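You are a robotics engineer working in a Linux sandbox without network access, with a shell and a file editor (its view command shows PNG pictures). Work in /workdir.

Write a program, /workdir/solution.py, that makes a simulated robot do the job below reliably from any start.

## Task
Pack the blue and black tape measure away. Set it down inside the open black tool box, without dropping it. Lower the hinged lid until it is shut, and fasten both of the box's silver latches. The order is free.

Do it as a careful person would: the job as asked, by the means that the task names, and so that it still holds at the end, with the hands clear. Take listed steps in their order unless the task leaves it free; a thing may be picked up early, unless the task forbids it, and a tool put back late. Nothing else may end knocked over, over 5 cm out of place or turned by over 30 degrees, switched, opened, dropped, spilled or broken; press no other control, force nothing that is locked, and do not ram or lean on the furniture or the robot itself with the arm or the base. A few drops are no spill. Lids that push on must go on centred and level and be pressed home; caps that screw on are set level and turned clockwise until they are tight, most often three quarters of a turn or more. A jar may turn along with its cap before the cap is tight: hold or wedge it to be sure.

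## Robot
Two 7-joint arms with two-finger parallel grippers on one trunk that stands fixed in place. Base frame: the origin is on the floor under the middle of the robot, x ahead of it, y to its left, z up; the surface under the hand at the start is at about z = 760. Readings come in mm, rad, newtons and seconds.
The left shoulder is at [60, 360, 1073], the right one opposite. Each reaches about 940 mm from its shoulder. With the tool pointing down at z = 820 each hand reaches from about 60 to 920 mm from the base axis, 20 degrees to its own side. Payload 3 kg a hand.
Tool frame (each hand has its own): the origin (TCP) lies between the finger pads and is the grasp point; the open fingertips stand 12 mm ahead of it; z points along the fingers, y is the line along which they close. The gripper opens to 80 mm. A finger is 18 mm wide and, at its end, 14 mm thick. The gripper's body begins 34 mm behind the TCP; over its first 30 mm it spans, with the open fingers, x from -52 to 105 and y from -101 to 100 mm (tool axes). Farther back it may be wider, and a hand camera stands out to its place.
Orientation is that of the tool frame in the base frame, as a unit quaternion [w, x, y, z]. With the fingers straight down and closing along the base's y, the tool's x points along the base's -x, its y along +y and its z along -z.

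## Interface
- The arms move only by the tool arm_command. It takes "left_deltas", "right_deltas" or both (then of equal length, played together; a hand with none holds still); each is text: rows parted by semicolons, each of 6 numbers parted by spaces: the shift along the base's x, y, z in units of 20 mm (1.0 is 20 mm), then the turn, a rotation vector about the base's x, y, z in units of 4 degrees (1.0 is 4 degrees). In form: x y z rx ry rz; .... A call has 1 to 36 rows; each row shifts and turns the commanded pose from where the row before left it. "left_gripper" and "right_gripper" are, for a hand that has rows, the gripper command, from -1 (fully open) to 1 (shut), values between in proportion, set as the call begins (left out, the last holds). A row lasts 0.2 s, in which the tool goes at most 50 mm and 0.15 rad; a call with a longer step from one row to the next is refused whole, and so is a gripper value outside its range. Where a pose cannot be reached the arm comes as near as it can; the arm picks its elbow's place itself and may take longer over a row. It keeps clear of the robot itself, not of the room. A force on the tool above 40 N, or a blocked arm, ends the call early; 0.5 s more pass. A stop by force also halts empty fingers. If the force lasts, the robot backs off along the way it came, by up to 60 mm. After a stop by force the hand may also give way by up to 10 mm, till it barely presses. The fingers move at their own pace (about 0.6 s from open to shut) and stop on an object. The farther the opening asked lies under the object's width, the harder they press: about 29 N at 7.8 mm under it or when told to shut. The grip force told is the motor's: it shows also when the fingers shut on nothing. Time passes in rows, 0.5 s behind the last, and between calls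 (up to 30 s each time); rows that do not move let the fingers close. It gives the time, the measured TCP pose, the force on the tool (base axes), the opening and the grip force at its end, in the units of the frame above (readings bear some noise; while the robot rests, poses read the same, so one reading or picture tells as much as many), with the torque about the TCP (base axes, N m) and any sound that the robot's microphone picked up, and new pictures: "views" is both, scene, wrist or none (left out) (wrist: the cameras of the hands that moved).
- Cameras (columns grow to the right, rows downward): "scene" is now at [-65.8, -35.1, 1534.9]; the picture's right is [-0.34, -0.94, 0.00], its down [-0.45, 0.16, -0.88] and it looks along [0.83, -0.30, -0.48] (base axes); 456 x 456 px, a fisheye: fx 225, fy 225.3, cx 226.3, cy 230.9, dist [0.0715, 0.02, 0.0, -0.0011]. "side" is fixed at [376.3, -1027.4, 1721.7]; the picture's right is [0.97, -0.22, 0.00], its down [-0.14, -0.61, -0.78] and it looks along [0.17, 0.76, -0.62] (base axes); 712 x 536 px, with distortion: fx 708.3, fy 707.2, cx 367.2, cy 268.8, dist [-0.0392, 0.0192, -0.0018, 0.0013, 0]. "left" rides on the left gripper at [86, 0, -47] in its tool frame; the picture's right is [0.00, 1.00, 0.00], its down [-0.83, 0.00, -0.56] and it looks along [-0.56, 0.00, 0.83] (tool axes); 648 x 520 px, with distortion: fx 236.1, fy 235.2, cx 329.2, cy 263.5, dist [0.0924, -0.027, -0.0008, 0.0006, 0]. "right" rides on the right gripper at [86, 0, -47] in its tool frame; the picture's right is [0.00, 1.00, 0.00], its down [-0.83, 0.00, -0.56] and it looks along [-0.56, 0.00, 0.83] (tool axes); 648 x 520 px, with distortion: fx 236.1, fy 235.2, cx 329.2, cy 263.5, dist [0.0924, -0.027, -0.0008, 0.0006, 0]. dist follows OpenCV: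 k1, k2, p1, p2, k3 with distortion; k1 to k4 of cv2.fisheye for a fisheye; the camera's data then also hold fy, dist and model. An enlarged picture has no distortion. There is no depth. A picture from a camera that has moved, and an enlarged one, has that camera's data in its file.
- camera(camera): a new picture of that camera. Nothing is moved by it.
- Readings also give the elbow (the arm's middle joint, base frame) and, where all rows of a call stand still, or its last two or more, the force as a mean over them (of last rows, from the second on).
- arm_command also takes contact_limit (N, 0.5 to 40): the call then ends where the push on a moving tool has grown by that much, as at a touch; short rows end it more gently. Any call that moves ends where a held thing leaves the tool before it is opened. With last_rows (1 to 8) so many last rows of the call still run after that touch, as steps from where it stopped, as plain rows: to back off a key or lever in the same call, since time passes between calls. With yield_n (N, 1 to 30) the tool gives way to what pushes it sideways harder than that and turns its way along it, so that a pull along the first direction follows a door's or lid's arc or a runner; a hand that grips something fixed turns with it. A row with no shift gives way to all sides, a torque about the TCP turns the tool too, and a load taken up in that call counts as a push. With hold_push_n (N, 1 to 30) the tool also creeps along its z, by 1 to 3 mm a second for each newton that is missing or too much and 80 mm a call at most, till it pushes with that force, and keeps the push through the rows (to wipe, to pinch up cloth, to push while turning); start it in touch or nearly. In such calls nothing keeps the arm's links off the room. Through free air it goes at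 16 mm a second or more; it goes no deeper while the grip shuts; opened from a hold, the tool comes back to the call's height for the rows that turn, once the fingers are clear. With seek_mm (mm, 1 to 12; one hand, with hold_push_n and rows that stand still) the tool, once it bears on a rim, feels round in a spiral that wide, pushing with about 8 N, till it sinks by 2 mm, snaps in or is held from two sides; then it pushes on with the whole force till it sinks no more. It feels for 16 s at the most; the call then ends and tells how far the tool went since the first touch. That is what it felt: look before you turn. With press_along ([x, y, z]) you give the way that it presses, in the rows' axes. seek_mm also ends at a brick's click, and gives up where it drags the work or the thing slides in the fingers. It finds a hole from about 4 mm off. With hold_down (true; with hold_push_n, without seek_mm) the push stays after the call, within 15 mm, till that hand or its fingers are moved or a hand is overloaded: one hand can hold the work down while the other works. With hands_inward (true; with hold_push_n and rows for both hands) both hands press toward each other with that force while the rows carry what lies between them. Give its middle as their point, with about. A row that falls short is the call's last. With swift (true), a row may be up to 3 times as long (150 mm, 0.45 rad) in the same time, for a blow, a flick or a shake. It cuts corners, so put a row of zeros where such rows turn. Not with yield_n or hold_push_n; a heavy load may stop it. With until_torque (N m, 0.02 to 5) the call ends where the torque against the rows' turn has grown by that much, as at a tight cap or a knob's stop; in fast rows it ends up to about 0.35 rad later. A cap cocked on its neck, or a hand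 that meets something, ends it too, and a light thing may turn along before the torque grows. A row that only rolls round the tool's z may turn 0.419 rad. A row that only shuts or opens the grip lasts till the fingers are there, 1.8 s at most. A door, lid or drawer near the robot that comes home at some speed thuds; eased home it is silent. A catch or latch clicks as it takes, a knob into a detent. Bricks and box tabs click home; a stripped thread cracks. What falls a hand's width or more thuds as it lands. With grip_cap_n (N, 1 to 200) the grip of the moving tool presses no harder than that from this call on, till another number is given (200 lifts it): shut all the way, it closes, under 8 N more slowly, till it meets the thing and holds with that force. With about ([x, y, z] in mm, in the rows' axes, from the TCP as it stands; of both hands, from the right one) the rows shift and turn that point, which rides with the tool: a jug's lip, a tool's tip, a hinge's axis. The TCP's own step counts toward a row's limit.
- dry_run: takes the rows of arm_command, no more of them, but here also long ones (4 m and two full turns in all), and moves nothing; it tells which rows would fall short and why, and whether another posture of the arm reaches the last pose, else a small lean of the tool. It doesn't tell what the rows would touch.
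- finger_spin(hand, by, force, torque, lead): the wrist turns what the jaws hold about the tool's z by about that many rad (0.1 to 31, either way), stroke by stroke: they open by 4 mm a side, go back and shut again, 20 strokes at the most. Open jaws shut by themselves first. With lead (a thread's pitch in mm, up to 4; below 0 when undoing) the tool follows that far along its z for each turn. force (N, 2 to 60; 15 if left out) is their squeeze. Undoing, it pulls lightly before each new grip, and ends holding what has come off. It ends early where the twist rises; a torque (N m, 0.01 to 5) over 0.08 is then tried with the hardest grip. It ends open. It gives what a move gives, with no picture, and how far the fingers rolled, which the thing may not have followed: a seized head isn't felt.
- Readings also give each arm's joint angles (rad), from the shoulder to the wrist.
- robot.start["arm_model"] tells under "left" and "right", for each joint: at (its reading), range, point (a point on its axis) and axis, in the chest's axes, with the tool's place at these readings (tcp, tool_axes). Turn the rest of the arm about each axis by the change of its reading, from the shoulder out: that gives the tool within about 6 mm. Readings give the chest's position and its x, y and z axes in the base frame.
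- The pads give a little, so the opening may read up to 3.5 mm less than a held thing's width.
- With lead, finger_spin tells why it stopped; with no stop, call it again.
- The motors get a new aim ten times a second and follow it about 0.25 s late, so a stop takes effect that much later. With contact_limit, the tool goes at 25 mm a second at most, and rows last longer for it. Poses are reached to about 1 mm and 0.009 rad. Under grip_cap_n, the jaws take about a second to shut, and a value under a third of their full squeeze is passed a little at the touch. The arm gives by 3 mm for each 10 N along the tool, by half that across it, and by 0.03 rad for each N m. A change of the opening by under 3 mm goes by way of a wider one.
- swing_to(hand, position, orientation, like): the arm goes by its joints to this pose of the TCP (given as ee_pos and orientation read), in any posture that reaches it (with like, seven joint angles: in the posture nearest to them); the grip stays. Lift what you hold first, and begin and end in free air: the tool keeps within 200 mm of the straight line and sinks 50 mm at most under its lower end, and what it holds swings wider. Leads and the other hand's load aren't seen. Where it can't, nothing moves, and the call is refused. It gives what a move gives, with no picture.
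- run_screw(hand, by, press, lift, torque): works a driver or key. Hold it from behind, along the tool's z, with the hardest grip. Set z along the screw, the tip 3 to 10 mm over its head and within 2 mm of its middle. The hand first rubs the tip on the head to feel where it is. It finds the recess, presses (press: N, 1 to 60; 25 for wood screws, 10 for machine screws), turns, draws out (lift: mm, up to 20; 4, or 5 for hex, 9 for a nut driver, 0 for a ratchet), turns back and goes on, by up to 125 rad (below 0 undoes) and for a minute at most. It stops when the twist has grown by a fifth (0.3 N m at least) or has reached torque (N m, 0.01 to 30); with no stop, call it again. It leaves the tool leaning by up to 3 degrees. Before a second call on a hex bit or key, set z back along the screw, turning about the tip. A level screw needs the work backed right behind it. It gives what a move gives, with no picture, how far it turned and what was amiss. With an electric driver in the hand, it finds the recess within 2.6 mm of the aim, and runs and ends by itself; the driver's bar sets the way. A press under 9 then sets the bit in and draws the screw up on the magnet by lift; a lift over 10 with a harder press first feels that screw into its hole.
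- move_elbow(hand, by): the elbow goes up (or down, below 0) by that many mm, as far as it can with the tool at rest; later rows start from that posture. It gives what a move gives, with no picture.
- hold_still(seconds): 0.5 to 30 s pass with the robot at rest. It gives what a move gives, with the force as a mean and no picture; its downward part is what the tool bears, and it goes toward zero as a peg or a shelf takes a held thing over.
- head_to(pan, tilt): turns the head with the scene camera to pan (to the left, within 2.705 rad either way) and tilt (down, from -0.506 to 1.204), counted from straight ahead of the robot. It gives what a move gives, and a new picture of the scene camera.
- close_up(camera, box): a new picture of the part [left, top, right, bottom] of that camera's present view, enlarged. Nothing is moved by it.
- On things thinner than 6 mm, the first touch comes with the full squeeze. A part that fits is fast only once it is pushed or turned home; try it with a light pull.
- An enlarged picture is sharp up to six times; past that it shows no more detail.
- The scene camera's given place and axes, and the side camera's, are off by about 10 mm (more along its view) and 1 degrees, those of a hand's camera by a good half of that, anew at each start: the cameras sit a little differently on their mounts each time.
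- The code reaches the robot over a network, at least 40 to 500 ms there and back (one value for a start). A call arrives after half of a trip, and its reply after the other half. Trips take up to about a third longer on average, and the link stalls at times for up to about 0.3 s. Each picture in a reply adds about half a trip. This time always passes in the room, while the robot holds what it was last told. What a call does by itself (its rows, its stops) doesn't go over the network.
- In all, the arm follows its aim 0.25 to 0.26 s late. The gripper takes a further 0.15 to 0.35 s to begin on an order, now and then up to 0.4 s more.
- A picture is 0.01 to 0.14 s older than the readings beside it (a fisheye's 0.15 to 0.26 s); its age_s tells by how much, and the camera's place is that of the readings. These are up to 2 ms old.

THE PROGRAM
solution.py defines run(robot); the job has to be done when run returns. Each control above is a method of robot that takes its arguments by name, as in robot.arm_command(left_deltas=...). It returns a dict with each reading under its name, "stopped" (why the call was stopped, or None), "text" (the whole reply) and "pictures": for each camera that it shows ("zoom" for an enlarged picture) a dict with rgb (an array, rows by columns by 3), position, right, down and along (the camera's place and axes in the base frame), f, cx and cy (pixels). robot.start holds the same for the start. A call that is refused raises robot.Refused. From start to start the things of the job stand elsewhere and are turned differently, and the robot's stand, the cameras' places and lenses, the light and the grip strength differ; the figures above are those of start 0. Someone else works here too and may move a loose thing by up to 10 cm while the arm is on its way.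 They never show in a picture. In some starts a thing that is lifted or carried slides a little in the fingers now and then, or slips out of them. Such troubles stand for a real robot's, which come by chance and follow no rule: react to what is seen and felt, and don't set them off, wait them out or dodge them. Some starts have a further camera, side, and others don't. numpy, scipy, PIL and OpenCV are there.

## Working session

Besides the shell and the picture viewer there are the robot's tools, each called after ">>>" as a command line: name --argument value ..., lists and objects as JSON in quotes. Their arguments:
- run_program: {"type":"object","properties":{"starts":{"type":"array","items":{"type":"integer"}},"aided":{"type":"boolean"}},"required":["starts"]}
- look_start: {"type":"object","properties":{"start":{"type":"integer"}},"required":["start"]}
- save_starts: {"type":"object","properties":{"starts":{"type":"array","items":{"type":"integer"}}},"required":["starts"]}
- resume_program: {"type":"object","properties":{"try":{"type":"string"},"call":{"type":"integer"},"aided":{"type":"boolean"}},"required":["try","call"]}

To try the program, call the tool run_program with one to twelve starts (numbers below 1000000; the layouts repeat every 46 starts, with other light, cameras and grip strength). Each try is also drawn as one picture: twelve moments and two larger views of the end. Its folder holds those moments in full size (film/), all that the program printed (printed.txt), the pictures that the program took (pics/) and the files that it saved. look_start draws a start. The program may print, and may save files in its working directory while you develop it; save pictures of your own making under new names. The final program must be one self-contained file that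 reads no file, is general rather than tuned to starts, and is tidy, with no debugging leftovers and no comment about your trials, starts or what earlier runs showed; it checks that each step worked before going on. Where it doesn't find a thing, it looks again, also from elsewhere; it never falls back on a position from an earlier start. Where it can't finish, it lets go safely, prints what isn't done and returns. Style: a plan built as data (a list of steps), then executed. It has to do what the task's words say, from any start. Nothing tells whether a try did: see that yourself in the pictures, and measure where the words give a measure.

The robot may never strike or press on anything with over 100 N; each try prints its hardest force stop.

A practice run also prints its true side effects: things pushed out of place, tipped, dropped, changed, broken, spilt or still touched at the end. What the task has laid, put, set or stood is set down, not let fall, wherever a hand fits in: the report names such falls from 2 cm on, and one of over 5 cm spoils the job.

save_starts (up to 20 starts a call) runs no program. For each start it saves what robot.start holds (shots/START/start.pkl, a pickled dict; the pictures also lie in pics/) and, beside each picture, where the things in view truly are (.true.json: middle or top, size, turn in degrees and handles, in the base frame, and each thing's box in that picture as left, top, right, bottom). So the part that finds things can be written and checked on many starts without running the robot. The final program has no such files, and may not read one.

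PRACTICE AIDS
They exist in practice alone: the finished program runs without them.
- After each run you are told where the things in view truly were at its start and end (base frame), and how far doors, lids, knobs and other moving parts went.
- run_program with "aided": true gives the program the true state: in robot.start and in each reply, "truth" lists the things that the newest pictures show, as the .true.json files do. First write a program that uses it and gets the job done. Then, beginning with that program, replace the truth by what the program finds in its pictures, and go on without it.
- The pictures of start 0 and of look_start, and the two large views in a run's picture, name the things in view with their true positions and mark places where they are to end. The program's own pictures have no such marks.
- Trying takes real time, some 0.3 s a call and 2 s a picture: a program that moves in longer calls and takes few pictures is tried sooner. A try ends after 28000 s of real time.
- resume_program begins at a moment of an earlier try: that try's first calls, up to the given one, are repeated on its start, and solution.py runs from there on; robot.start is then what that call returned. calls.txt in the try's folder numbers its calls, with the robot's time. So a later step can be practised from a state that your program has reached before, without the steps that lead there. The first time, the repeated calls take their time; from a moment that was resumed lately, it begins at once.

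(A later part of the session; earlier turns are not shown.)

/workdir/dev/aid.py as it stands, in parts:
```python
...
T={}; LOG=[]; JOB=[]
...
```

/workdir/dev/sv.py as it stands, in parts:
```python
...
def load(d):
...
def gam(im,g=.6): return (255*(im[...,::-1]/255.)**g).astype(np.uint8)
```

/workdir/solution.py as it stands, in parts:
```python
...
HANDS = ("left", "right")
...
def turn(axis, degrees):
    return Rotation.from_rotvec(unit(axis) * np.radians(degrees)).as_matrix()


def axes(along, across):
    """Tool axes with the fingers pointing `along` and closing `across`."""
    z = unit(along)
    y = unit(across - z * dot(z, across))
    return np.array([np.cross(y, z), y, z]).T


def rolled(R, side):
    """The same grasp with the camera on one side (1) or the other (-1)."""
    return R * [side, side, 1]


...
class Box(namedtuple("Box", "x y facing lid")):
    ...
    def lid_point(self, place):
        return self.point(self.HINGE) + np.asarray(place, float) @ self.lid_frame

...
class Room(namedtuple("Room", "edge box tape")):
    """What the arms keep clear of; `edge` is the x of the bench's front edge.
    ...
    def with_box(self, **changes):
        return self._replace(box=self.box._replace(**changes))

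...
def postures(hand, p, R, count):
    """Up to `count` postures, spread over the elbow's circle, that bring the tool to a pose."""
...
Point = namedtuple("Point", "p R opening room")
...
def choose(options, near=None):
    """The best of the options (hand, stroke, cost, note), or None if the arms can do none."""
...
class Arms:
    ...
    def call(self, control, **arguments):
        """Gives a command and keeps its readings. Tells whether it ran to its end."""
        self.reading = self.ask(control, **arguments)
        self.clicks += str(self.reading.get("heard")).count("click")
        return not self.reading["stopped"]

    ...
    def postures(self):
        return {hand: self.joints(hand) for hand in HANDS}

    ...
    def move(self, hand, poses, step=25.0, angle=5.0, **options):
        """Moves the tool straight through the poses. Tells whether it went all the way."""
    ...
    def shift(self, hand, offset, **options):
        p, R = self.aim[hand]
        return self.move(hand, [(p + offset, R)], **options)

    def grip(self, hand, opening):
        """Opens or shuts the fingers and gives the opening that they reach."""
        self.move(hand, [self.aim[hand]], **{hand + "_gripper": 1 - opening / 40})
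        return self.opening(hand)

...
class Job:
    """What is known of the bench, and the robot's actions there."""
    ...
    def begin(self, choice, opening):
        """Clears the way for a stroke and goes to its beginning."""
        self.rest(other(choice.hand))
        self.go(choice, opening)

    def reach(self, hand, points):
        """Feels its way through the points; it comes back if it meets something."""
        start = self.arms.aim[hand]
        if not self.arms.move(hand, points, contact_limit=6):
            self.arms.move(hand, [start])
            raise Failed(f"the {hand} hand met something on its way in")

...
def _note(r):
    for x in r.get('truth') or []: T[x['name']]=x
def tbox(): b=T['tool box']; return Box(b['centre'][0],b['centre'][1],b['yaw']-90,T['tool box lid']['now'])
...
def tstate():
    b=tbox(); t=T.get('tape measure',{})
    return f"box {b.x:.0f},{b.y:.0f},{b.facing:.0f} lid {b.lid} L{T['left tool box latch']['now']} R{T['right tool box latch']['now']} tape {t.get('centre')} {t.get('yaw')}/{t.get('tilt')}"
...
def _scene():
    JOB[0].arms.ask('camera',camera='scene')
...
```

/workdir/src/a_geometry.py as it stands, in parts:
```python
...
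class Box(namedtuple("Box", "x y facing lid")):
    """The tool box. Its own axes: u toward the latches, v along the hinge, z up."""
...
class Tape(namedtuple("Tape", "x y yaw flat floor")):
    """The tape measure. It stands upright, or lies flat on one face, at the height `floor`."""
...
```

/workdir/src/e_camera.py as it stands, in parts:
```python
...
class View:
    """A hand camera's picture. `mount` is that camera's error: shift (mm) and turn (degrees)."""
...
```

```bash
cd /workdir; cat src/x_job.py; cat dev/aid.py dev/mk.py dev/sv.py dev/ld.py
```

```text
# ---------------------------------------------------------------- the job

NEAREST_EDGE = 490.0
REST = np.array([330.0, -540.0, 1330.0])
# Where the right hand's camera surveys the bench from, what it looks at, and its roll.
SURVEY = [((680, -80, 1300), (760, -150, 760), -70), ((560, -580, 1290), (740, -150, 760), 85),
          ((730, -330, 1290), (730, -200, 760), 130)]


def other(hand):
    return HANDS[hand == "left"]


class Job:
    """What is known of the bench, and the robot's actions there."""

    def __init__(self, robot):
        self.arms = Arms(robot)
        self.room = Room(NEAREST_EDGE, None, None)
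        self.mounts = {hand: np.zeros(6) for hand in HANDS}
        self.resting = set()
        self.home = None
        self.open_latches = [1, -1]

    # ------------------------------------------------------------ getting about

    def go(self, choice, opening=None):
        """Takes a hand to the beginning of its stroke."""
        self.resting.discard(choice.hand)
        self.arms.travel(choice.hand, choice.posture, self.room)
        if opening is not None and abs(self.arms.opening(choice.hand) - opening) > 3:
            self.arms.grip(choice.hand, opening)

    def aim_camera(self, hand, eyes, target, rolls):
        options = [(hand, [Point(*viewing_pose(eye, target, roll), 80, self.room)], 5 * rank, None)
                   for rank, eye in enumerate(eyes) for roll in rolls]
        choice = choose(options, self.arms.postures())
        if not choice:
            raise Failed(f"the {hand} hand has no place to look from")
        self.go(choice, 80)

    def rest(self, hand):
        """Takes a hand out of the way, to where it overlooks the bench."""
        if hand not in self.resting:
            eye, target = REST * MIRROR[hand], np.array([720.0, -100.0, TABLE]) * MIRROR[hand]
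            self.aim_camera(hand, [eye], target, [bearing(target - eye) - 15 * MIRROR[hand][1]])
            self.resting.add(hand)

    def begin(self, choice, opening):
        """Clears the way for a stroke and goes to its beginning."""
        self.rest(other(choice.hand))
        self.go(choice, opening)

    def reach(self, hand, points):
        """Feels its way through the points; it comes back if it meets something."""
        start = self.arms.aim[hand]
        if not self.arms.move(hand, points, contact_limit=6):
            self.arms.move(hand, [start])
            raise Failed(f"the {hand} hand met something on its way in")

    # ------------------------------------------------------------ looking

    def picture(self, hand):
        self.arms.call("hold_still", seconds=0.5)
        return self.arms.ask("camera", camera=hand)["pictures"][hand]

    def view(self, hand):
        return View(self.picture(hand), self.mounts[hand])

    def survey(self):
        """Looks over the bench with both hands, and finds its edge, the box and the tape measure."""
        views = []
        for hand in HANDS[::-1]:
            self.rest(other(hand))
            mirror, own = MIRROR[hand], []
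            for eye, target, roll in SURVEY:
                self.aim_camera(hand, [eye * mirror], target * mirror, [roll * mirror[1]])
                own.append(self.view(hand))
            self.rest(hand)
            own += [self.view(hand), View(self.arms.robot.start["pictures"][hand])]
            self.mounts[hand] = find_mount(own)
            views += own
        box = find_box(views, self.room.box)
        self.room = Room(find_edge(views, box), box, None)
        self.room = self.room._replace(tape=find_tape(views, self.room))
        self.home = self.home or box

    def inspect(self):
        """Looks at the box from above with each hand in turn."""
        views, box = [], self.room.box
        for hand in sorted(HANDS, key=lambda hand: hand in self.resting):
            self.rest(other(hand))
            target, height = box.point((20, 0, 850)), 1290 if box.lid > 45 else 1220
            away = heading(-90 * MIRROR[hand][1])
            eyes = [box.point((u, 0, height)) + away * side for side in (230, 130, 330) for u in (130, 60, 0)]
            self.aim_camera(hand, eyes, target, range(0, 360, 30))
            views.append(self.view(hand))
        box = find_box(views, box)
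        self.room = self.room._replace(box=box)
        self.open_latches = [end for end in (1, -1) if not latch_is_fast(views, box, end)]
        return views

    def box_was_moved(self, hand):
        """A last look before the hand touches the box."""
        believed = self.room.box
        box = find_box([self.view(hand), self.view(other(hand))], believed)
        if box.apart(believed) < 12:
            return False
        self.room = self.room._replace(box=box)
        return True

    # ------------------------------------------------------------ the box as a whole

    def drag(self, choice, width):
        """Pinches a part of the box that is about `width` thick, takes it along the stroke and lets go."""
        hand, stroke = choice.hand, choice.stroke
        opening = stroke[0].opening
        self.begin(choice, opening)
        if self.box_was_moved(hand):
            return False
        self.reach(hand, stroke[1:2])
        held = abs(self.arms.grip(hand, 0) - width) < 8 and self.arms.move(hand, stroke[2:-1], step=8, angle=2.5)
        self.arms.grip(hand, opening)
        self.arms.shift(hand, -65 * self.arms.aim[hand][1][:, 2])
        if not held:
            raise Failed("the hand lost its hold on the box")
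        self.room = self.room._replace(box=stroke[-1].room.box)
        return True

    def slide_box(self, choice):
        if not choice:
            raise Failed("no way was found to bring the box within reach")
        self.drag(choice, 22 if choice.note[0] == HANDLE else 4)
        self.inspect()

    # ------------------------------------------------------------ the tape measure

    def pack_tape(self):
        near = self.arms.postures()
        plan = plan_packing(self.room, near)
        if not plan:
            return self.slide_box(plan_towing(self.room, plan_packing, near))
        pick, put = plan
        hand = pick.hand
        self.begin(pick, 80)
        believed = self.room.tape
        tape = find_tape([self.view(hand)], self.room, believed)
        self.room = self.room._replace(tape=tape)
        if length(tape.centre - believed.centre) > 4 or abs(wrap(tape.yaw - believed.yaw, 180)) > 8:
            return
        self.reach(hand, pick.stroke[1:3])
        width = held_width(tape, pick.note)
        if abs(self.arms.grip(hand, 0) - width) > 7:
            self.arms.grip(hand, 80)
            self.arms.move(hand, pick.stroke[1::-1])
            raise Failed("the fingers did not close on the tape measure")
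        self.room = self.room._replace(tape=None)
        self.arms.move(hand, pick.stroke[3:], step=15)
        self.go(put)
        self.box_was_moved(hand)
        self.reach(hand, put.stroke[1:2])
        self.arms.shift(hand, -35 * Z, step=2, contact_limit=3)
        self.arms.grip(hand, put.stroke[2].opening)
        self.arms.move(hand, put.stroke[:1], step=15)
        self.room = self.room._replace(tape=put.note)
        self.room = self.room._replace(tape=find_tape([self.view(hand)] + self.inspect(), self.room, put.note))

    # ------------------------------------------------------------ the lid

    def lower_lid(self):
        near = self.arms.postures()
        plan = plan_lowering(self.room, near)
        if not plan:
            return self.slide_box(plan_towing(self.room, plan_lowering, near))
        if len(plan) == 2:
            self.drag(plan[0], 4)
        else:
            self.carry_lid_down(plan[0])
        self.inspect()

    def carry_lid_down(self, fork):
        hand, stroke = fork.hand, fork.stroke
        outward = self.room.box.v * fork.note
        self.begin(fork, 80)
        if self.box_was_moved(hand):
            return
        self.reach(hand, stroke[1:2])
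        self.arms.move(hand, stroke[2:-1], step=12, angle=3)
        clicks = self.arms.clicks
        self.arms.shift(hand, 6 * outward, step=2)
        lowest = self.arms.aim[hand][0][2] - 17
        for _ in range(8):
            drop = self.arms.aim[hand][0][2] - lowest
            if self.arms.shift(hand, -drop * Z, step=0.6, contact_limit=2) or self.arms.clicks > clicks:
                break
            self.arms.shift(hand, 2.5 * outward + Z, step=1)
        self.arms.shift(hand, 10 * outward + 2 * Z, step=2)
        self.arms.shift(hand, 40 * outward)
        self.room = self.room.with_box(lid=0)

    # ------------------------------------------------------------ the latches

    def fasten_latches(self):
        near, ends = self.arms.postures(), self.open_latches
        plan = plan_latching(self.room, ends, near)
        if not plan:
            return self.slide_box(plan_swivelling(self.room, lambda room: plan_latching(room, ends), near))
        for latch in plan:
            self.begin(latch, 80)
            if self.box_was_moved(latch.hand):
                return
            self.arms.grip(latch.hand, 0)
            self.reach(latch.hand, latch.stroke[1:2])
            self.arms.move(latch.hand, latch.stroke[2:5], contact_limit=10)
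            self.arms.move(latch.hand, latch.stroke[5:6], step=2, contact_limit=6)
            self.arms.move(latch.hand, latch.stroke[6:])
        self.inspect()

    def put_box_back(self):
        box, home = self.room.box, self.home
        boxes = swivelled(box, box.x, box.y, wrap(home.facing - box.facing)) + [home._replace(lid=0)]
        self.slide_box(choose(slide_options(self.room, HANDLE, boxes), self.arms.postures()))


Step = namedtuple("Step", "name act done tries")
PLAN = [
    Step("find the tool box and the tape measure", Job.survey, lambda job: job.room.tape, 3),
    Step("set the tape measure down in the box", Job.pack_tape, lambda job: job.room.box.holds(job.room.tape), 8),
    Step("lower the lid", Job.lower_lid, lambda job: job.room.box.lid < 3, 6),
    Step("fasten both latches", Job.fasten_latches, lambda job: not job.open_latches, 6),
    Step("put the box back in its place", Job.put_box_back, lambda job: job.room.box.apart(job.home) < 30, 3),
]


def run(robot):
    job = Job(robot)
    for step in PLAN:
        for _ in range(step.tries):
            if step.done(job):
                break
            step.act(job)
    for hand in HANDS:
        job.rest(hand)

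# ======== DEV: truth in place of perception, with logging
import pickle,time as _t
np.set_printoptions(precision=1,suppress=True,linewidth=170)
T={}; LOG=[]; JOB=[]
def _note(r):
    for x in r.get('truth') or []: T[x['name']]=x
def tbox(): b=T['tool box']; return Box(b['centre'][0],b['centre'][1],b['yaw']-90,T['tool box lid']['now'])
def ttape():
    b=T['tape measure']; return Tape(b['centre'][0],b['centre'][1],b['yaw'],b['tilt']>45,b['foot_top_z'][0])
def tstate():
    b=tbox(); t=T.get('tape measure',{})
    return f"box {b.x:.0f},{b.y:.0f},{b.facing:.0f} lid {b.lid} L{T['left tool box latch']['now']} R{T['right tool box latch']['now']} tape {t.get('centre')} {t.get('yaw')}/{t.get('tilt')}"
_ask=Arms.ask
def ask(self,c,**k):
    try: r=_ask(self,c,**k)
    except Refusal as e: print('   REFUSED',str(e)[:150]); raise
    _note(r)
    if c=='arm_command' or r.get('stopped') or r.get('heard'):
        h='left' if 'left_deltas' in k or k.get('hand')=='left' else 'right'
        print(f"   {r['time_s']:.0f} {c[:3]} {h[0]} {np.array(r[h+'_ee_pos'])} F{np.array(r[h+'_wrist_force'])} op {r[h+'_opening']} cl={k.get('contact_limit','')} {(r['stopped'] or '')[:90]} {r.get('heard') or ''}")
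    return r
Arms.ask=ask
_vinit=View.__init__
def vinit(self,picture,mount=np.zeros(6)): _vinit(self,picture,mount); self.picture=picture; self.mount=mount
View.__init__=vinit
_corr=View.correct
def corr(self,m): _corr(self,m); self.mount=m
View.correct=corr
def _log(kind,views,*a):
    import inspect as I
    LOG.append(dict(kind=kind,who=I.stack()[2].function,views=[(v.picture,v.mount) for v in views],args=[tuple(x) if isinstance(x,(Box,Tape)) else (x.edge,tuple(x.box),x.tape and tuple(x.tape)) if isinstance(x,Room) else x for x in a],truth=dict(T)))
_fm=find_mount
def find_mount(v):
    m=_fm(v); return m[0] if isinstance(m,tuple) else m
def _scene():
    JOB[0].arms.ask('camera',camera='scene')
if TRUTH:
    def find_box(views,guess=None): _log('box',views,guess); print(' see',tstate()); return tbox()
    def find_edge(views,box): 
        t=tbox(); return min(EDGES,key=lambda e:abs(e[0]-t.x)+abs(e[1]-t.y))[2]-8
    def find_tape(views,room,guess=None): _log('tape',views,room,guess); return ttape()
    def latch_is_fast(views,box,end): return T[('right' if end>0 else 'left')+' tool box latch']['now']<3
for _n in ('pack_tape','lower_lid','fasten_latches','put_box_back','survey','slide_box','carry_lid_down','drag'):
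    def _w(f,n):
        def g(self,*a,**k):
            print('*',n,self.arms.reading['time_s'],*[(c.hand,round(c.score),c.dbg,c.note) for c in a if isinstance(c,Choice)]); return f(self,*a,**k)
        return g
    setattr(Job,_n,_w(getattr(Job,_n),_n))
PLAN=[s._replace(act=getattr(Job,s.act.__name__)) for s in PLAN]
_run=run
def run(robot):
    _note(robot.start); t=_t.process_time()
    try: _run(robot)
    finally:
        print('cpu',round(_t.process_time()-t)); pickle.dump(LOG,open('log.pkl','wb'))
import sys,glob,subprocess
s=''.join(open(f).read() for f in sorted(glob.glob('/workdir/src/[a-y]_*.py')))
mode=sys.argv[1] if len(sys.argv)>1 else 'final'
if mode!='final':
    g={}; exec(open('/workdir/dev/ld.py').read(),g)
    E=[(g['true_room'](i).box.x,g['true_room'](i).box.y,g['EDGES'][i]) for i in range(46)]
    s+=f"\nTRUTH={mode=='truth'}\nEDGES={E}\n"+open('/workdir/dev/aid.py').read()
open('/workdir/solution.py','w').write(s)
exec(open('/workdir/dev/ld.py').read())
import pickle,os
def load(d):
    s=pickle.load(open(glob.glob(d+'/**/survey.pkl',recursive=True)[0],'rb')); t={x['name']:x for x in s['truth']}
    b=t['tool box']; tp=t['tape measure']
    s['box']=Box(b['centre'][0],b['centre'][1],b['yaw']-90,105); s['tape']=Tape(*tp['centre'][:2],tp['yaw'],False,TABLE)
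    s['views']={h:[View(p) for p in s['pics'][h]] for h in HANDS}
    f=d+'/mount.pkl'
    if not os.path.exists(f): pickle.dump({h:find_mount(s['views'][h]) for h in HANDS},open(f,'wb'))
    s['mount']=pickle.load(open(f,'rb'))
    for h in HANDS:
        for v in s['views'][h]: v.correct(s['mount'][h][0])
    s['all']=s['views']['left']+s['views']['right']
    return s
def gam(im,g=.6): return (255*(im[...,::-1]/255.)**g).astype(np.uint8)
import glob,sys,time
sys.path.insert(0,'/workdir/dev')
for f in sorted(glob.glob('/workdir/src/[a-y]_*.py')): exec(compile(open(f).read(),f,'exec'))
from common import truth,start
np.set_printoptions(precision=2,suppress=True,linewidth=170)
def true_room(i,edge=None):
    t=truth(i); b=t['tool box']; tp=t['tape measure']
    box=Box(b['centre'][0],b['centre'][1],b['yaw']-90,105)
    return Room(EDGES[i]-8 if edge is None else edge,box,Tape(tp['centre'][0],tp['centre'][1],tp['yaw'],False,TABLE))
EDGES={0: 557, 1: 541, 2: 661, 3: 571, 4: 581, 5: 629, 6: 593, 7: 517, 8: 587, 9: 629, 10: 579, 11: 579, 12: 589, 13: 573, 14: 581, 15: 601, 16: 577, 17: 655, 18: 589, 19: 579, 20: 527, 21: 599, 22: 619, 23: 573, 24: 633, 25: 621, 26: 573, 27: 569, 28: 581, 29: 587, 30: 599, 31: 577, 32: 591, 33: 581, 34: 577, 35: 577, 36: 587, 37: 643, 38: 619, 39: 617, 40: 581, 41: 581, 42: 645, 43: 617, 44: 579, 45: 581}
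YSHIFT={0: 8, 1: 10, 2: -34, 3: 18, 4: 44, 5: -4, 6: -18, 7: 0, 8: 22, 9: 12, 10: 12, 11: -42, 12: 38, 13: 4, 14: 28, 15: 34, 16: -64, 17: -14, 18: -64, 19: -4, 20: 30, 21: -26, 22: 26, 23: 56, 24: 34, 25: 34, 26: -70, 27: 48, 28: 58, 29: -44, 30: -42, 31: 60, 32: 52, 33: -2, 34: 8, 35: 80, 36: 24, 37: 50, 38: -26, 39: 10, 40: 0, 41: 2, 42: -68, 43: -48, 44: -38, 45: 62}
```

```bash
cd /workdir; ls runs shots | head -120; ls runs/023_start0 runs/021_start49; ls dev/out | head -50; cat dev/common.py dev/mont.py dev/p1.py
```

```text
runs:
002_start1
005_start0
006_start0
007_start3
008_start0
009_start20
010_start20
011_start20
012_start21
013_start21
014_start21
015_start25
016_start21
017_start21
018_start28
019_start28
020_start28
021_start49
021_start53
021_start62
021_start67
021_start71
021_start81
022_start0
023_start0
023_start28

shots:
0
1
10
11
12
13
14
15
16
17
18
19
2
20
21
22
23
24
25
26
27
28
29
3
30
31
32
33
34
35
36
37
38
39
4
40
41
42
43
44
45
5
6
7
8
9
runs/021_start49:
calls.txt
film
film.png
mount.pkl
pics
printed.txt
solution.py
survey.pkl

runs/023_start0:
calls.txt
film
film.png
log.pkl
pics
printed.txt
solution.py
a.png
m.png
m_right0.png
m_right1.png
m_right2.png
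m_right3.png
m_side0.png
m_side1.png
m_side2.png
m_side3.png
o.png
import json,pickle,glob,numpy as np,cv2,os
def truth(i):
    d={}
    for f in glob.glob(f'/workdir/shots/{i}/pics/*.true.json'):
        for t in json.load(open(f))['things']: d[t['name']]=t
    return d
def start(i): return pickle.load(open(f'/workdir/shots/{i}/start.pkl','rb'))
import sys,cv2,numpy as np,os
out=sys.argv[1]; cols=int(sys.argv[2]); w=int(sys.argv[3]); g=float(os.environ.get('G',1))
ims=[]
for f in sys.argv[4:]:
    im=cv2.imread(f); 
    im=(255*(im/255.)**g).astype(np.uint8)
    h=int(w*.8); s=min(w/im.shape[1],h/im.shape[0]); im=cv2.resize(im,None,fx=s,fy=s,interpolation=cv2.INTER_AREA if s<1 else cv2.INTER_CUBIC)
    c=np.zeros((h,w,3),np.uint8); c[:im.shape[0],:im.shape[1]]=im[:h,:w]
    cv2.putText(c,'/'.join(f.split('/')[-3::2])[-28:],(3,14),0,.45,(0,255,255),1); ims.append(c)
while len(ims)%cols: ims.append(ims[0]*0)
cv2.imwrite(out,np.vstack([np.hstack(ims[i:i+cols]) for i in range(0,len(ims),cols)]))
exec(open('/workdir/dev/ld.py').read())
def d(room,c): b=c.note[1]; return f"[{c.hand[0]} {c.note[0]} d={b.x-room.box.x:.0f},{b.y-room.box.y:.0f},{b.facing-room.box.facing:.0f} {c.score:.0f}{c.dbg}]"
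for i in map(int,sys.argv[1:]):
    t=time.time(); room=true_room(i); o=[]
    pl=plan_packing(room)
    if not pl:
        c=plan_towing(room,plan_packing); o.append(d(room,c) if c else 'NOTOW')
        if c: room=room._replace(box=c.note[1]); pl=plan_packing(room)
    if pl: a,b=pl; o.append(f"{a.hand[0]} {tuple(map(int,a.note))} {a.dbg}{b.dbg}")
    o.append(f'{time.time()-t:.0f}s |'); t=time.time(); room=room._replace(tape=None)
    pl=plan_lowering(room)
    if not pl:
        c=plan_towing(room,plan_lowering); o.append(d(room,c) if c else 'NOTOW')
        if c: room=room._replace(box=c.note[1]); pl=plan_lowering(room)
    if pl: o.append(' '.join(f"{c.hand[0]}{c.score:.0f}" for c in pl))
    o.append(f'{time.time()-t:.0f}s |'); t=time.time(); room=room.with_box(lid=0)
    pl=plan_latching(room,(1,-1))
    if not pl:
        c=plan_swivelling(room,lambda r:plan_latching(r,(1,-1))); o.append(d(room,c) if c else 'NOSLIDE')
        if c: room=room._replace(box=c.note[1]); pl=plan_latching(room,(1,-1))
    if pl: o.append(' '.join(f"{c.hand[0]}{c.score:.0f}" for c in pl))
    print(i,'A' if abs(true_room(i).box.facing)<90 else 'F',' '.join(o),f'{time.time()-t:.0f}s'.replace(', ',','),flush=True)
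```

View /workdir/start0/pics/000_side.png

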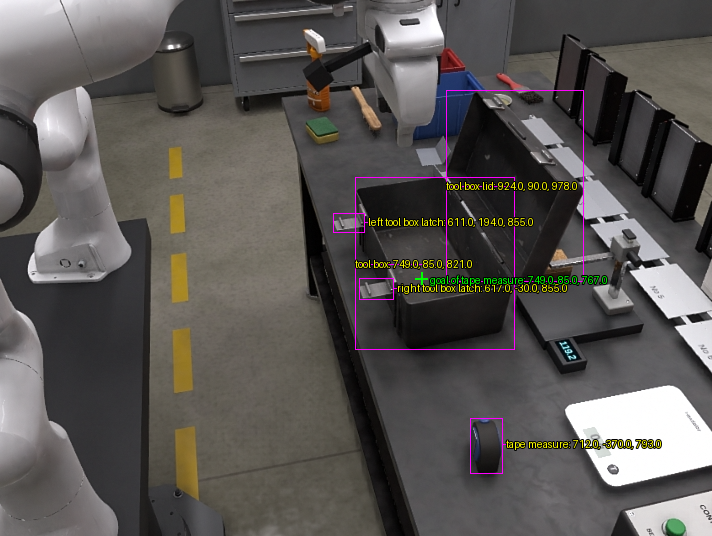

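```bash
cd /workdir; cat > dev/v0.py <<'E'
exec(open('/workdir/dev/sv.py').read())
s=load('/workdir/runs/021_start'+sys.argv[1])
print(s['box'],s['tape'],s['mount'])
ims=[gam(v.rgb) for v in s['all']]
for v in s['all']: print(v.eye)
ims=[ims[i] for i in (0,1,2,5,6,7)]
cv2.imwrite('/workdir/dev/out/a.png',np.vstack([np.hstack(ims[:3]),np.hstack(ims[3:])]))
E
python3 dev/v0.py 49
```

```text
Box(x=703.0, y=10.0, facing=-2.0, lid=105) Tape(x=769.0, y=-256.0, yaw=41.0, flat=False, floor=760.0) {'left': (array([-1.1 ,  5.13, -1.89, -0.36,  0.15,  0.42]), 476), 'right': (array([ 0.98, -1.16,  5.67,  0.02,  0.56,  0.37]), 664)}
[ 382.98  134.4  1331.95]
[ 333.82  538.84 1335.1 ]
[ 681.82   85.07 1303.52]
[ 557.98  576.81 1294.66]
[ 725.61  326.77 1292.59]
[ 491.22 -253.82 1344.16]
[ 681.38  -78.81 1294.74]
[ 560.22 -576.38 1286.09]
[ 729.82 -328.92 1285.03]
[ 332.68 -537.04 1325.72]
```

View /workdir/dev/out/a.png

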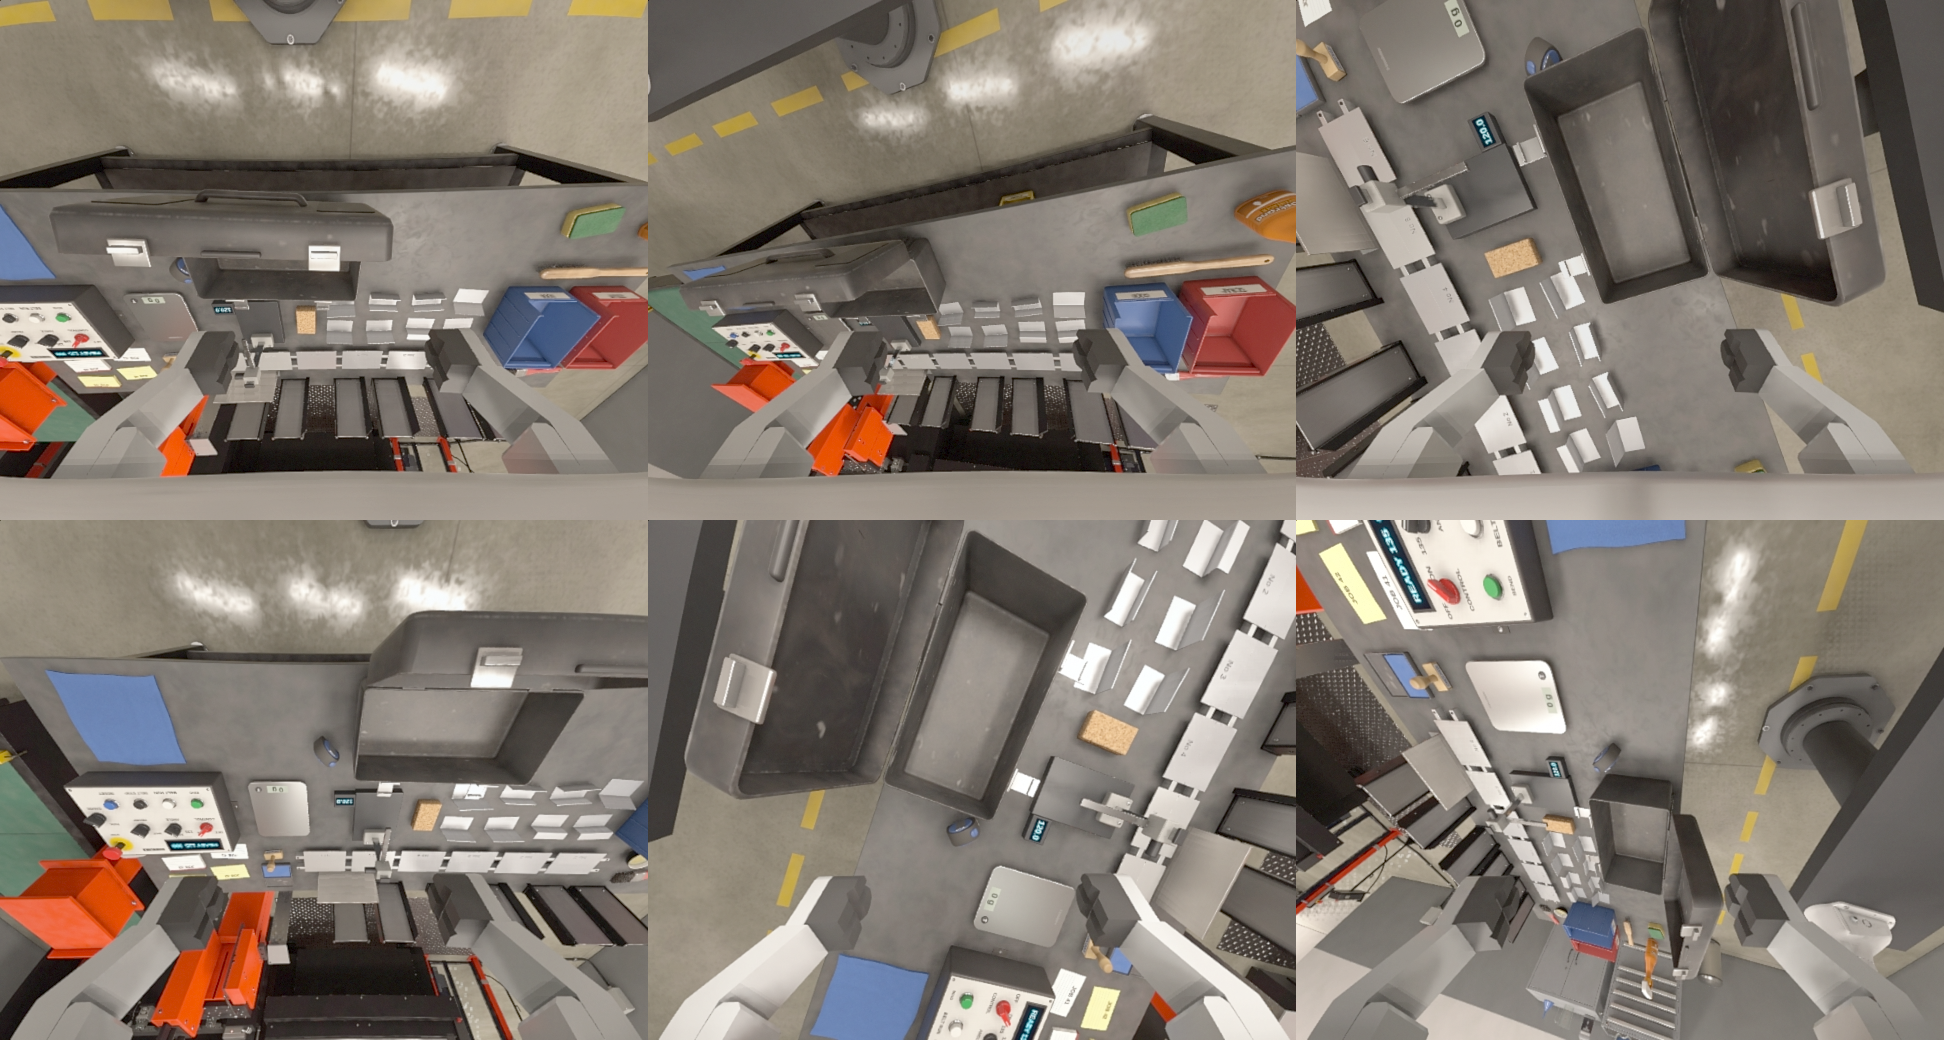

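```bash
cd /workdir; cat > dev/lg.py <<'E'
exec(open('/workdir/dev/sv.py').read())
def tb(T): b=T['tool box']; return Box(b['centre'][0],b['centre'][1],b['yaw']-90,T['tool box lid']['now'])
def tt(T):
    b=T['tape measure']; return Tape(b['centre'][0],b['centre'][1],b['yaw'],b['tilt']>45,b['foot_top_z'][0])
def loadlog(d):
    L=pickle.load(open(glob.glob('/workdir/runs/'+d+'/**/log.pkl',recursive=True)[0],'rb'))
    for e in L:
        e['views']=[View(p,m) for p,m in e['views']]
        e['box']=tb(e['truth']); e['tape']=tt(e['truth'])
    return L
def mont(ims,cols,f='/workdir/dev/out/a.png',scale=1):
    ims=list(ims)
    while len(ims)%cols: ims.append(ims[0]*0)
    m=np.vstack([np.hstack(ims[i:i+cols]) for i in range(0,len(ims),cols)])
    cv2.imwrite(f,cv2.resize(m,None,fx=scale,fy=scale,interpolation=cv2.INTER_AREA))
E
cat > dev/v1.py <<'E'
exec(open('/workdir/dev/lg.py').read())
for d in ('023_start0','023_start28'):
  L=loadlog(d)
  for i,e in enumerate(L): print(d,i,e['kind'],e['who'],len(e['views']),tuple(e['box']),e['truth']['left tool box latch']['now'],e['truth']['right tool box latch']['now'])
E
python3 dev/v1.py
```

```text
023_start0 0 box survey 10 (749.0, 85.0, -178.0, 105.0) 90.0 90.0
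023_start0 1 tape survey 10 (749.0, 85.0, -178.0, 105.0) 90.0 90.0
023_start0 2 tape pack_tape 1 (749.0, 85.0, -178.0, 105.0) 90.0 90.0
023_start0 3 box box_was_moved 2 (749.0, 85.0, -178.0, 105.0) 90.0 90.0
023_start0 4 box inspect 2 (749.0, 85.0, -178.0, 105.0) 90.0 90.0
023_start0 5 tape pack_tape 3 (749.0, 85.0, -178.0, 105.0) 90.0 90.0
023_start0 6 box box_was_moved 2 (749.0, 85.0, -178.0, 105.0) 90.0 90.0
023_start0 7 box inspect 2 (726.0, 100.0, -185.0, 105.0) 90.0 90.0
023_start0 8 box box_was_moved 2 (726.0, 100.0, -185.0, 105.0) 90.0 90.0
023_start0 9 box inspect 2 (702.0, 120.0, -192.0, 105.0) 90.0 90.0
023_start0 10 box box_was_moved 2 (702.0, 120.0, -192.0, 105.0) 90.0 90.0
023_start0 11 box inspect 2 (702.0, 120.0, -192.0, -0.0) 90.0 90.0
023_start0 12 box box_was_moved 2 (702.0, 120.0, -192.0, -0.0) 90.0 90.0
023_start0 13 box box_was_moved 2 (707.0, 119.0, -191.0, -0.0) 90.0 0.0
023_start0 14 box inspect 2 (708.0, 118.0, -191.0, -0.0) 0.0 0.0
023_start0 15 box box_was_moved 2 (708.0, 118.0, -191.0, -0.0) 0.0 0.0
023_start0 16 box inspect 2 (747.0, 89.0, -178.0, -0.0) 0.0 0.0
023_start28 0 box survey 10 (737.0, 204.0, 0.0, 105.0) 90.0 90.0
023_start28 1 tape survey 10 (737.0, 204.0, 0.0, 105.0) 90.0 90.0
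023_start28 2 box box_was_moved 2 (737.0, 204.0, 0.0, 105.0) 90.0 90.0
023_start28 3 box inspect 2 (689.0, 102.0, -14.0, 105.0) 90.0 90.0
023_start28 4 tape pack_tape 1 (689.0, 102.0, -14.0, 105.0) 90.0 90.0
023_start28 5 box box_was_moved 2 (689.0, 102.0, -14.0, 105.0) 90.0 90.0
023_start28 6 box inspect 2 (689.0, 102.0, -14.0, 105.0) 90.0 90.0
023_start28 7 tape pack_tape 3 (689.0, 102.0, -14.0, 105.0) 90.0 90.0
023_start28 8 box box_was_moved 2 (689.0, 102.0, -14.0, 105.0) 90.0 90.0
023_start28 9 box inspect 2 (687.0, 96.0, -15.0, -0.0) 90.0 90.0
023_start28 10 box box_was_moved 2 (687.0, 96.0, -15.0, -0.0) 90.0 90.0
023_start28 11 box inspect 2 (645.0, 97.0, -61.0, -0.0) 90.0 90.0
023_start28 12 box box_was_moved 2 (645.0, 97.0, -61.0, -0.0) 90.0 90.0
023_start28 13 box inspect 2 (646.0, 97.0, -81.0, -0.0) 90.0 90.0
023_start28 14 box box_was_moved 2 (646.0, 97.0, -81.0, -0.0) 90.0 90.0
023_start28 15 box box_was_moved 2 (645.0, 101.0, -80.0, -0.0) 90.0 0.0
023_start28 16 box inspect 2 (645.0, 101.0, -80.0, -0.0) 0.0 0.0
023_start28 17 box box_was_moved 2 (645.0, 101.0, -80.0, -0.0) 0.0 0.0
023_start28 18 box inspect 2 (734.0, 197.0, -2.0, -0.0) 0.0 0.0
```

```bash
cd /workdir; cat > dev/v1.py <<'E'
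exec(open('/workdir/dev/lg.py').read())
A=loadlog('023_start0'); B=loadlog('023_start28')
vs=A[11]['views']+A[13]['views'][:1]+A[14]['views']+B[14]['views'][:1]
mont([gam(v.rgb) for v in vs],3)
E
python3 dev/v1.py
```

```text
(no output)
```

View /workdir/dev/out/a.png

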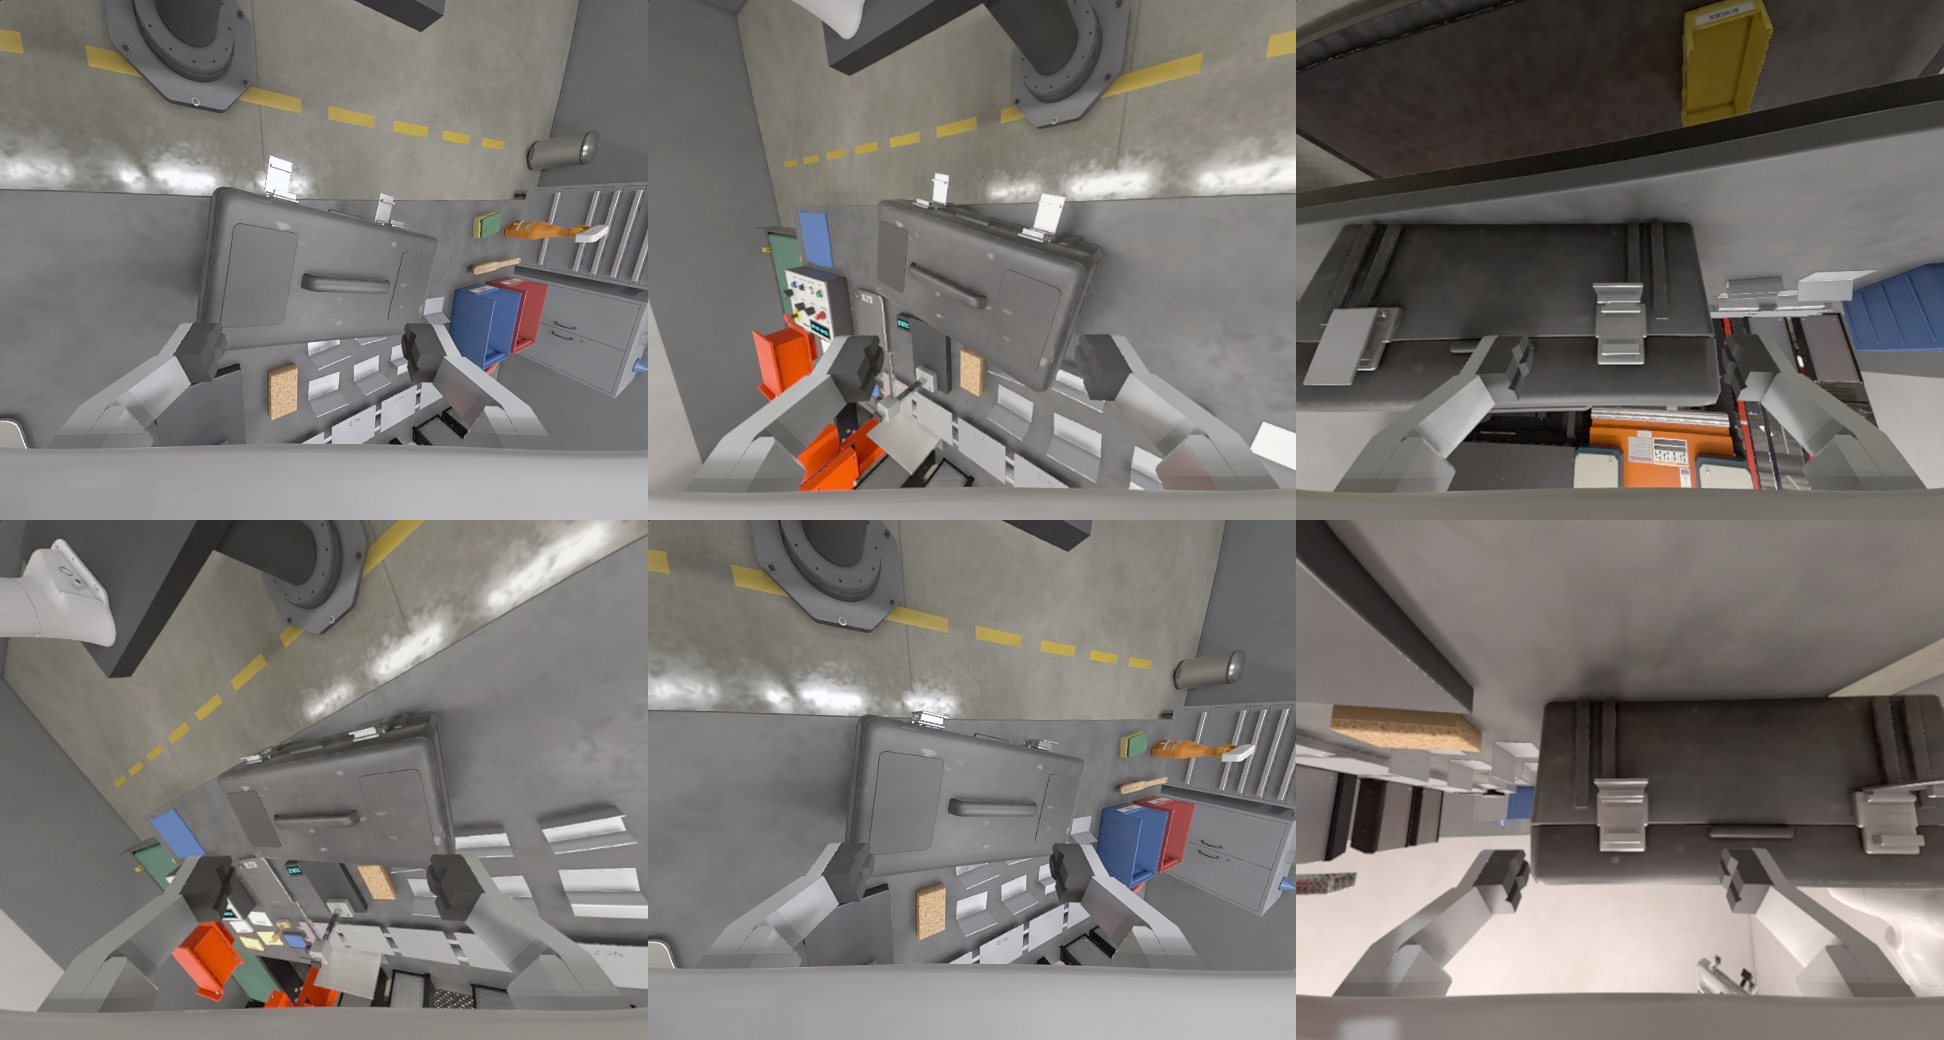

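```bash
cd /workdir; python3 dev/mk.py truth; cat >> solution.py <<'E'

def run(robot):
    job=Job(robot); JOB.append(job); _note(robot.start); _scene()
    box=tbox(); job.room=Room(549,box,None); print(tstate())
    def opts():
        for hand,v,yaw,side in product(HANDS,(62,-62),(-30,0,30),(1,-1)):
            st=[]
            for lid in np.linspace(105,60,10):
                now=job.room.with_box(lid=lid); e,_,n=now.box.lid_frame
                st.append(Point(now.box.lid_point((205,v,6)),rolled(axes(turn(e,yaw)@n,e),side),None,now))
            yield hand,[Point(st[0].p-60*st[0].R[:,2],st[0].R,40,job.room),*st],abs(yaw)/3,(v,yaw,side)
    c=choose(opts(),job.arms.postures()); print(c.hand,c.score,c.note,c.dbg)
    h=c.hand; A=job.arms
    job.begin(c,30); job.reach(h,c.stroke[1:2]); A.grip(h,0)
    A.move(h,c.stroke[2:7],step=6,angle=2); A.call('hold_still',seconds=1); print(A.reading[h+'_mean force']);_scene(); print(tstate())
    A.move(h,c.stroke[7:9],step=6,angle=2); A.call('hold_still',seconds=1); print(A.reading[h+'_mean force']);_scene(); print(tstate())
    A.grip(h,20); A.call('hold_still',seconds=3); _scene(); print(tstate())
    A.shift(h,-8*A.aim[h][1][:,2],step=2); A.call('hold_still',seconds=3); _scene(); print(tstate())
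    A.shift(h,-30*A.aim[h][1][:,2],step=2); A.call('hold_still',seconds=10); _scene(); print(tstate())
E
```

```text
(no output)
```

>>> resume_program --try "runs/023_start0" --call 87 --aided true

```text
start 0: the program ran to its end; ended at 195 s after 23 calls; force stops 0; side effects: none; picture: runs/024_start0/film.png
truly, at the start (base frame, mm): tape measure middle [712.0, -370.0, 793.0], turned 82.0 degrees; tool box middle [749.0, 85.0, 821.0], turned -88.0 degrees; tool box lid middle [924.0, 90.0, 978.0], turned to 105.0 degrees (shut 0.0, open 105.0); left tool box latch middle [611.0, 194.0, 855.0], turned to 90.0 degrees (shut 0.0, open 90.0); right tool box latch middle [617.0, -30.0, 855.0], turned to 90.0 degrees (shut 0.0, open 90.0)
truly, at the end (base frame, mm): tape measure middle [783.0, 21.0, 797.0], turned 32.0 degrees; tool box middle [749.0, 85.0, 821.0], turned -89.0 degrees; tool box lid middle [858.0, 88.0, 1001.0], turned to 70.0 degrees (shut 0.0, open 105.0); left tool box latch middle [612.0, 194.0, 855.0], turned to 90.0 degrees (shut 0.0, open 90.0); right tool box latch middle [617.0, -30.0, 855.0], turned to 90.0 degrees (shut 0.0, open 90.0); angle bracket middle [918.0, 170.0, 787.0], turned -87.0 degrees; channel bracket middle [920.0, 310.0, 775.0], turned -93.0 degrees; sanding block middle [1000.0, 55.0, 775.0], turned -2.0 degrees; gauge slider middle [1057.0, -104.0, 919.0], slid to 0.8 (shut 0.0, open 98.0)
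truly, parts that move: tool box lid turns from 0 (shut) to 105 (open) degrees: 105 at the start, 70 to 105 on the way, 70 at the end; left tool box latch turns from 0 (shut) to 90 (open) degrees: 90 at the start, 90 to 90 on the way, 90 at the end; right tool box latch turns from 0 (shut) to 90 (open) degrees: 90 at the start, 90 to 90 on the way, 90 at the end; degreaser bottle trigger turns from 0 (shut) to 20 (open) degrees: -0 at the start, -0 to -0 on the way, -0 at the end; bend key slides from 0 (shut) to 5 (open) mm: -0 at the start, -0 to -0 on the way, -0 at the end; parts scale tare button slides from 0 (shut) to 2 (open) mm: -0 at the start, -0 to -0 on the way, -0 at the end; belt run key slides from 0 (shut) to 5 (open) mm: -0 at the start, -0 to -0 on the way, -0 at the end; control switch turns from -45 (shut) to 45 (open) degrees: 45 at the start, 45 to 45 on the way, 45 at the end
box 749,85,-178 lid 105.0 L90.0 R90.0 tape [783.0, 21.0, 797.0] 32.0/1
left 99.72257706739079 (-62, 30, 1) (7, 53, 0.23)
   157 arm l [ 862.6  120.9 1093.6] F[ 0.1 -0.1 -0.6] op 30.4 cl=  
   160 arm l [ 910.2  153.8 1081.6] F[-0.1 -0.4  1. ] op 30.4 cl=6  
   161 arm l [ 910.2  154.1 1083.9] F[ 1.2 -0.7  5.1] op 5.3 cl=  
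   165 arm l [ 823.4  151.7 1089.3] F[-2.7  3.4  5.3] op 5.7 cl=  
[-2.74, 4.48, 5.71]
box 749,85,-179 lid 80.5 L90.0 R90.0 tape [783.0, 21.0, 797.0] 32.0/1
   168 arm l [ 788.2  150.9 1080.9] F[-4.7  5.8  6.3] op 6.1 cl=  
[-4.59, 4.98, 6.78]
box 749,85,-179 lid 70.4 L90.0 R90.0 tape [783.0, 21.0, 797.0] 32.0/1
   172 arm l [ 787.5  150.3 1080.3] F[0.  0.8 1. ] op 19.9 cl=  
box 749,85,-179 lid 70.0 L90.0 R90.0 tape [783.0, 21.0, 797.0] 32.0/1
   177 arm l [ 781.8  145.3 1076.2] F[-0.2 -0.7 -0.5] op 19.9 cl=  
box 749,85,-179 lid 70.0 L90.0 R90.0 tape [783.0, 21.0, 797.0] 32.0/1
   184 arm l [ 757.6  127.5 1068.4] F[-0.6 -0.6 -0.8] op 19.9 cl=  
box 749,85,-179 lid 70.0 L90.0 R90.0 tape [783.0, 21.0, 797.0] 32.0/1
```

```bash
cd /workdir; python3 - <<'E'
s=open('solution.py').read()
i=s.index("    A.move(h,c.stroke[2:7]")
s=s[:i]+'''    def at(lid):
        now=job.room.with_box(lid=lid); e,_,n=now.box.lid_frame; v,yaw,side=c.note
        return now.box.lid_point((207.5,v,6)),rolled(axes(turn(e,yaw)@n,e),side)
    cur=105
    for lid in (66,62,75,79,83,87,91):
        A.move(h,[at(l) for l in np.linspace(cur,lid,6)],step=6,angle=2); cur=lid
        A.grip(h,20); A.call('hold_still',seconds=4); _scene(); print(lid,tstate())
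        if abs(tbox().lid-lid)>3: break
        A.grip(h,0)
'''
open('solution.py','w').write(s)
E
```

```text
(no output)
```

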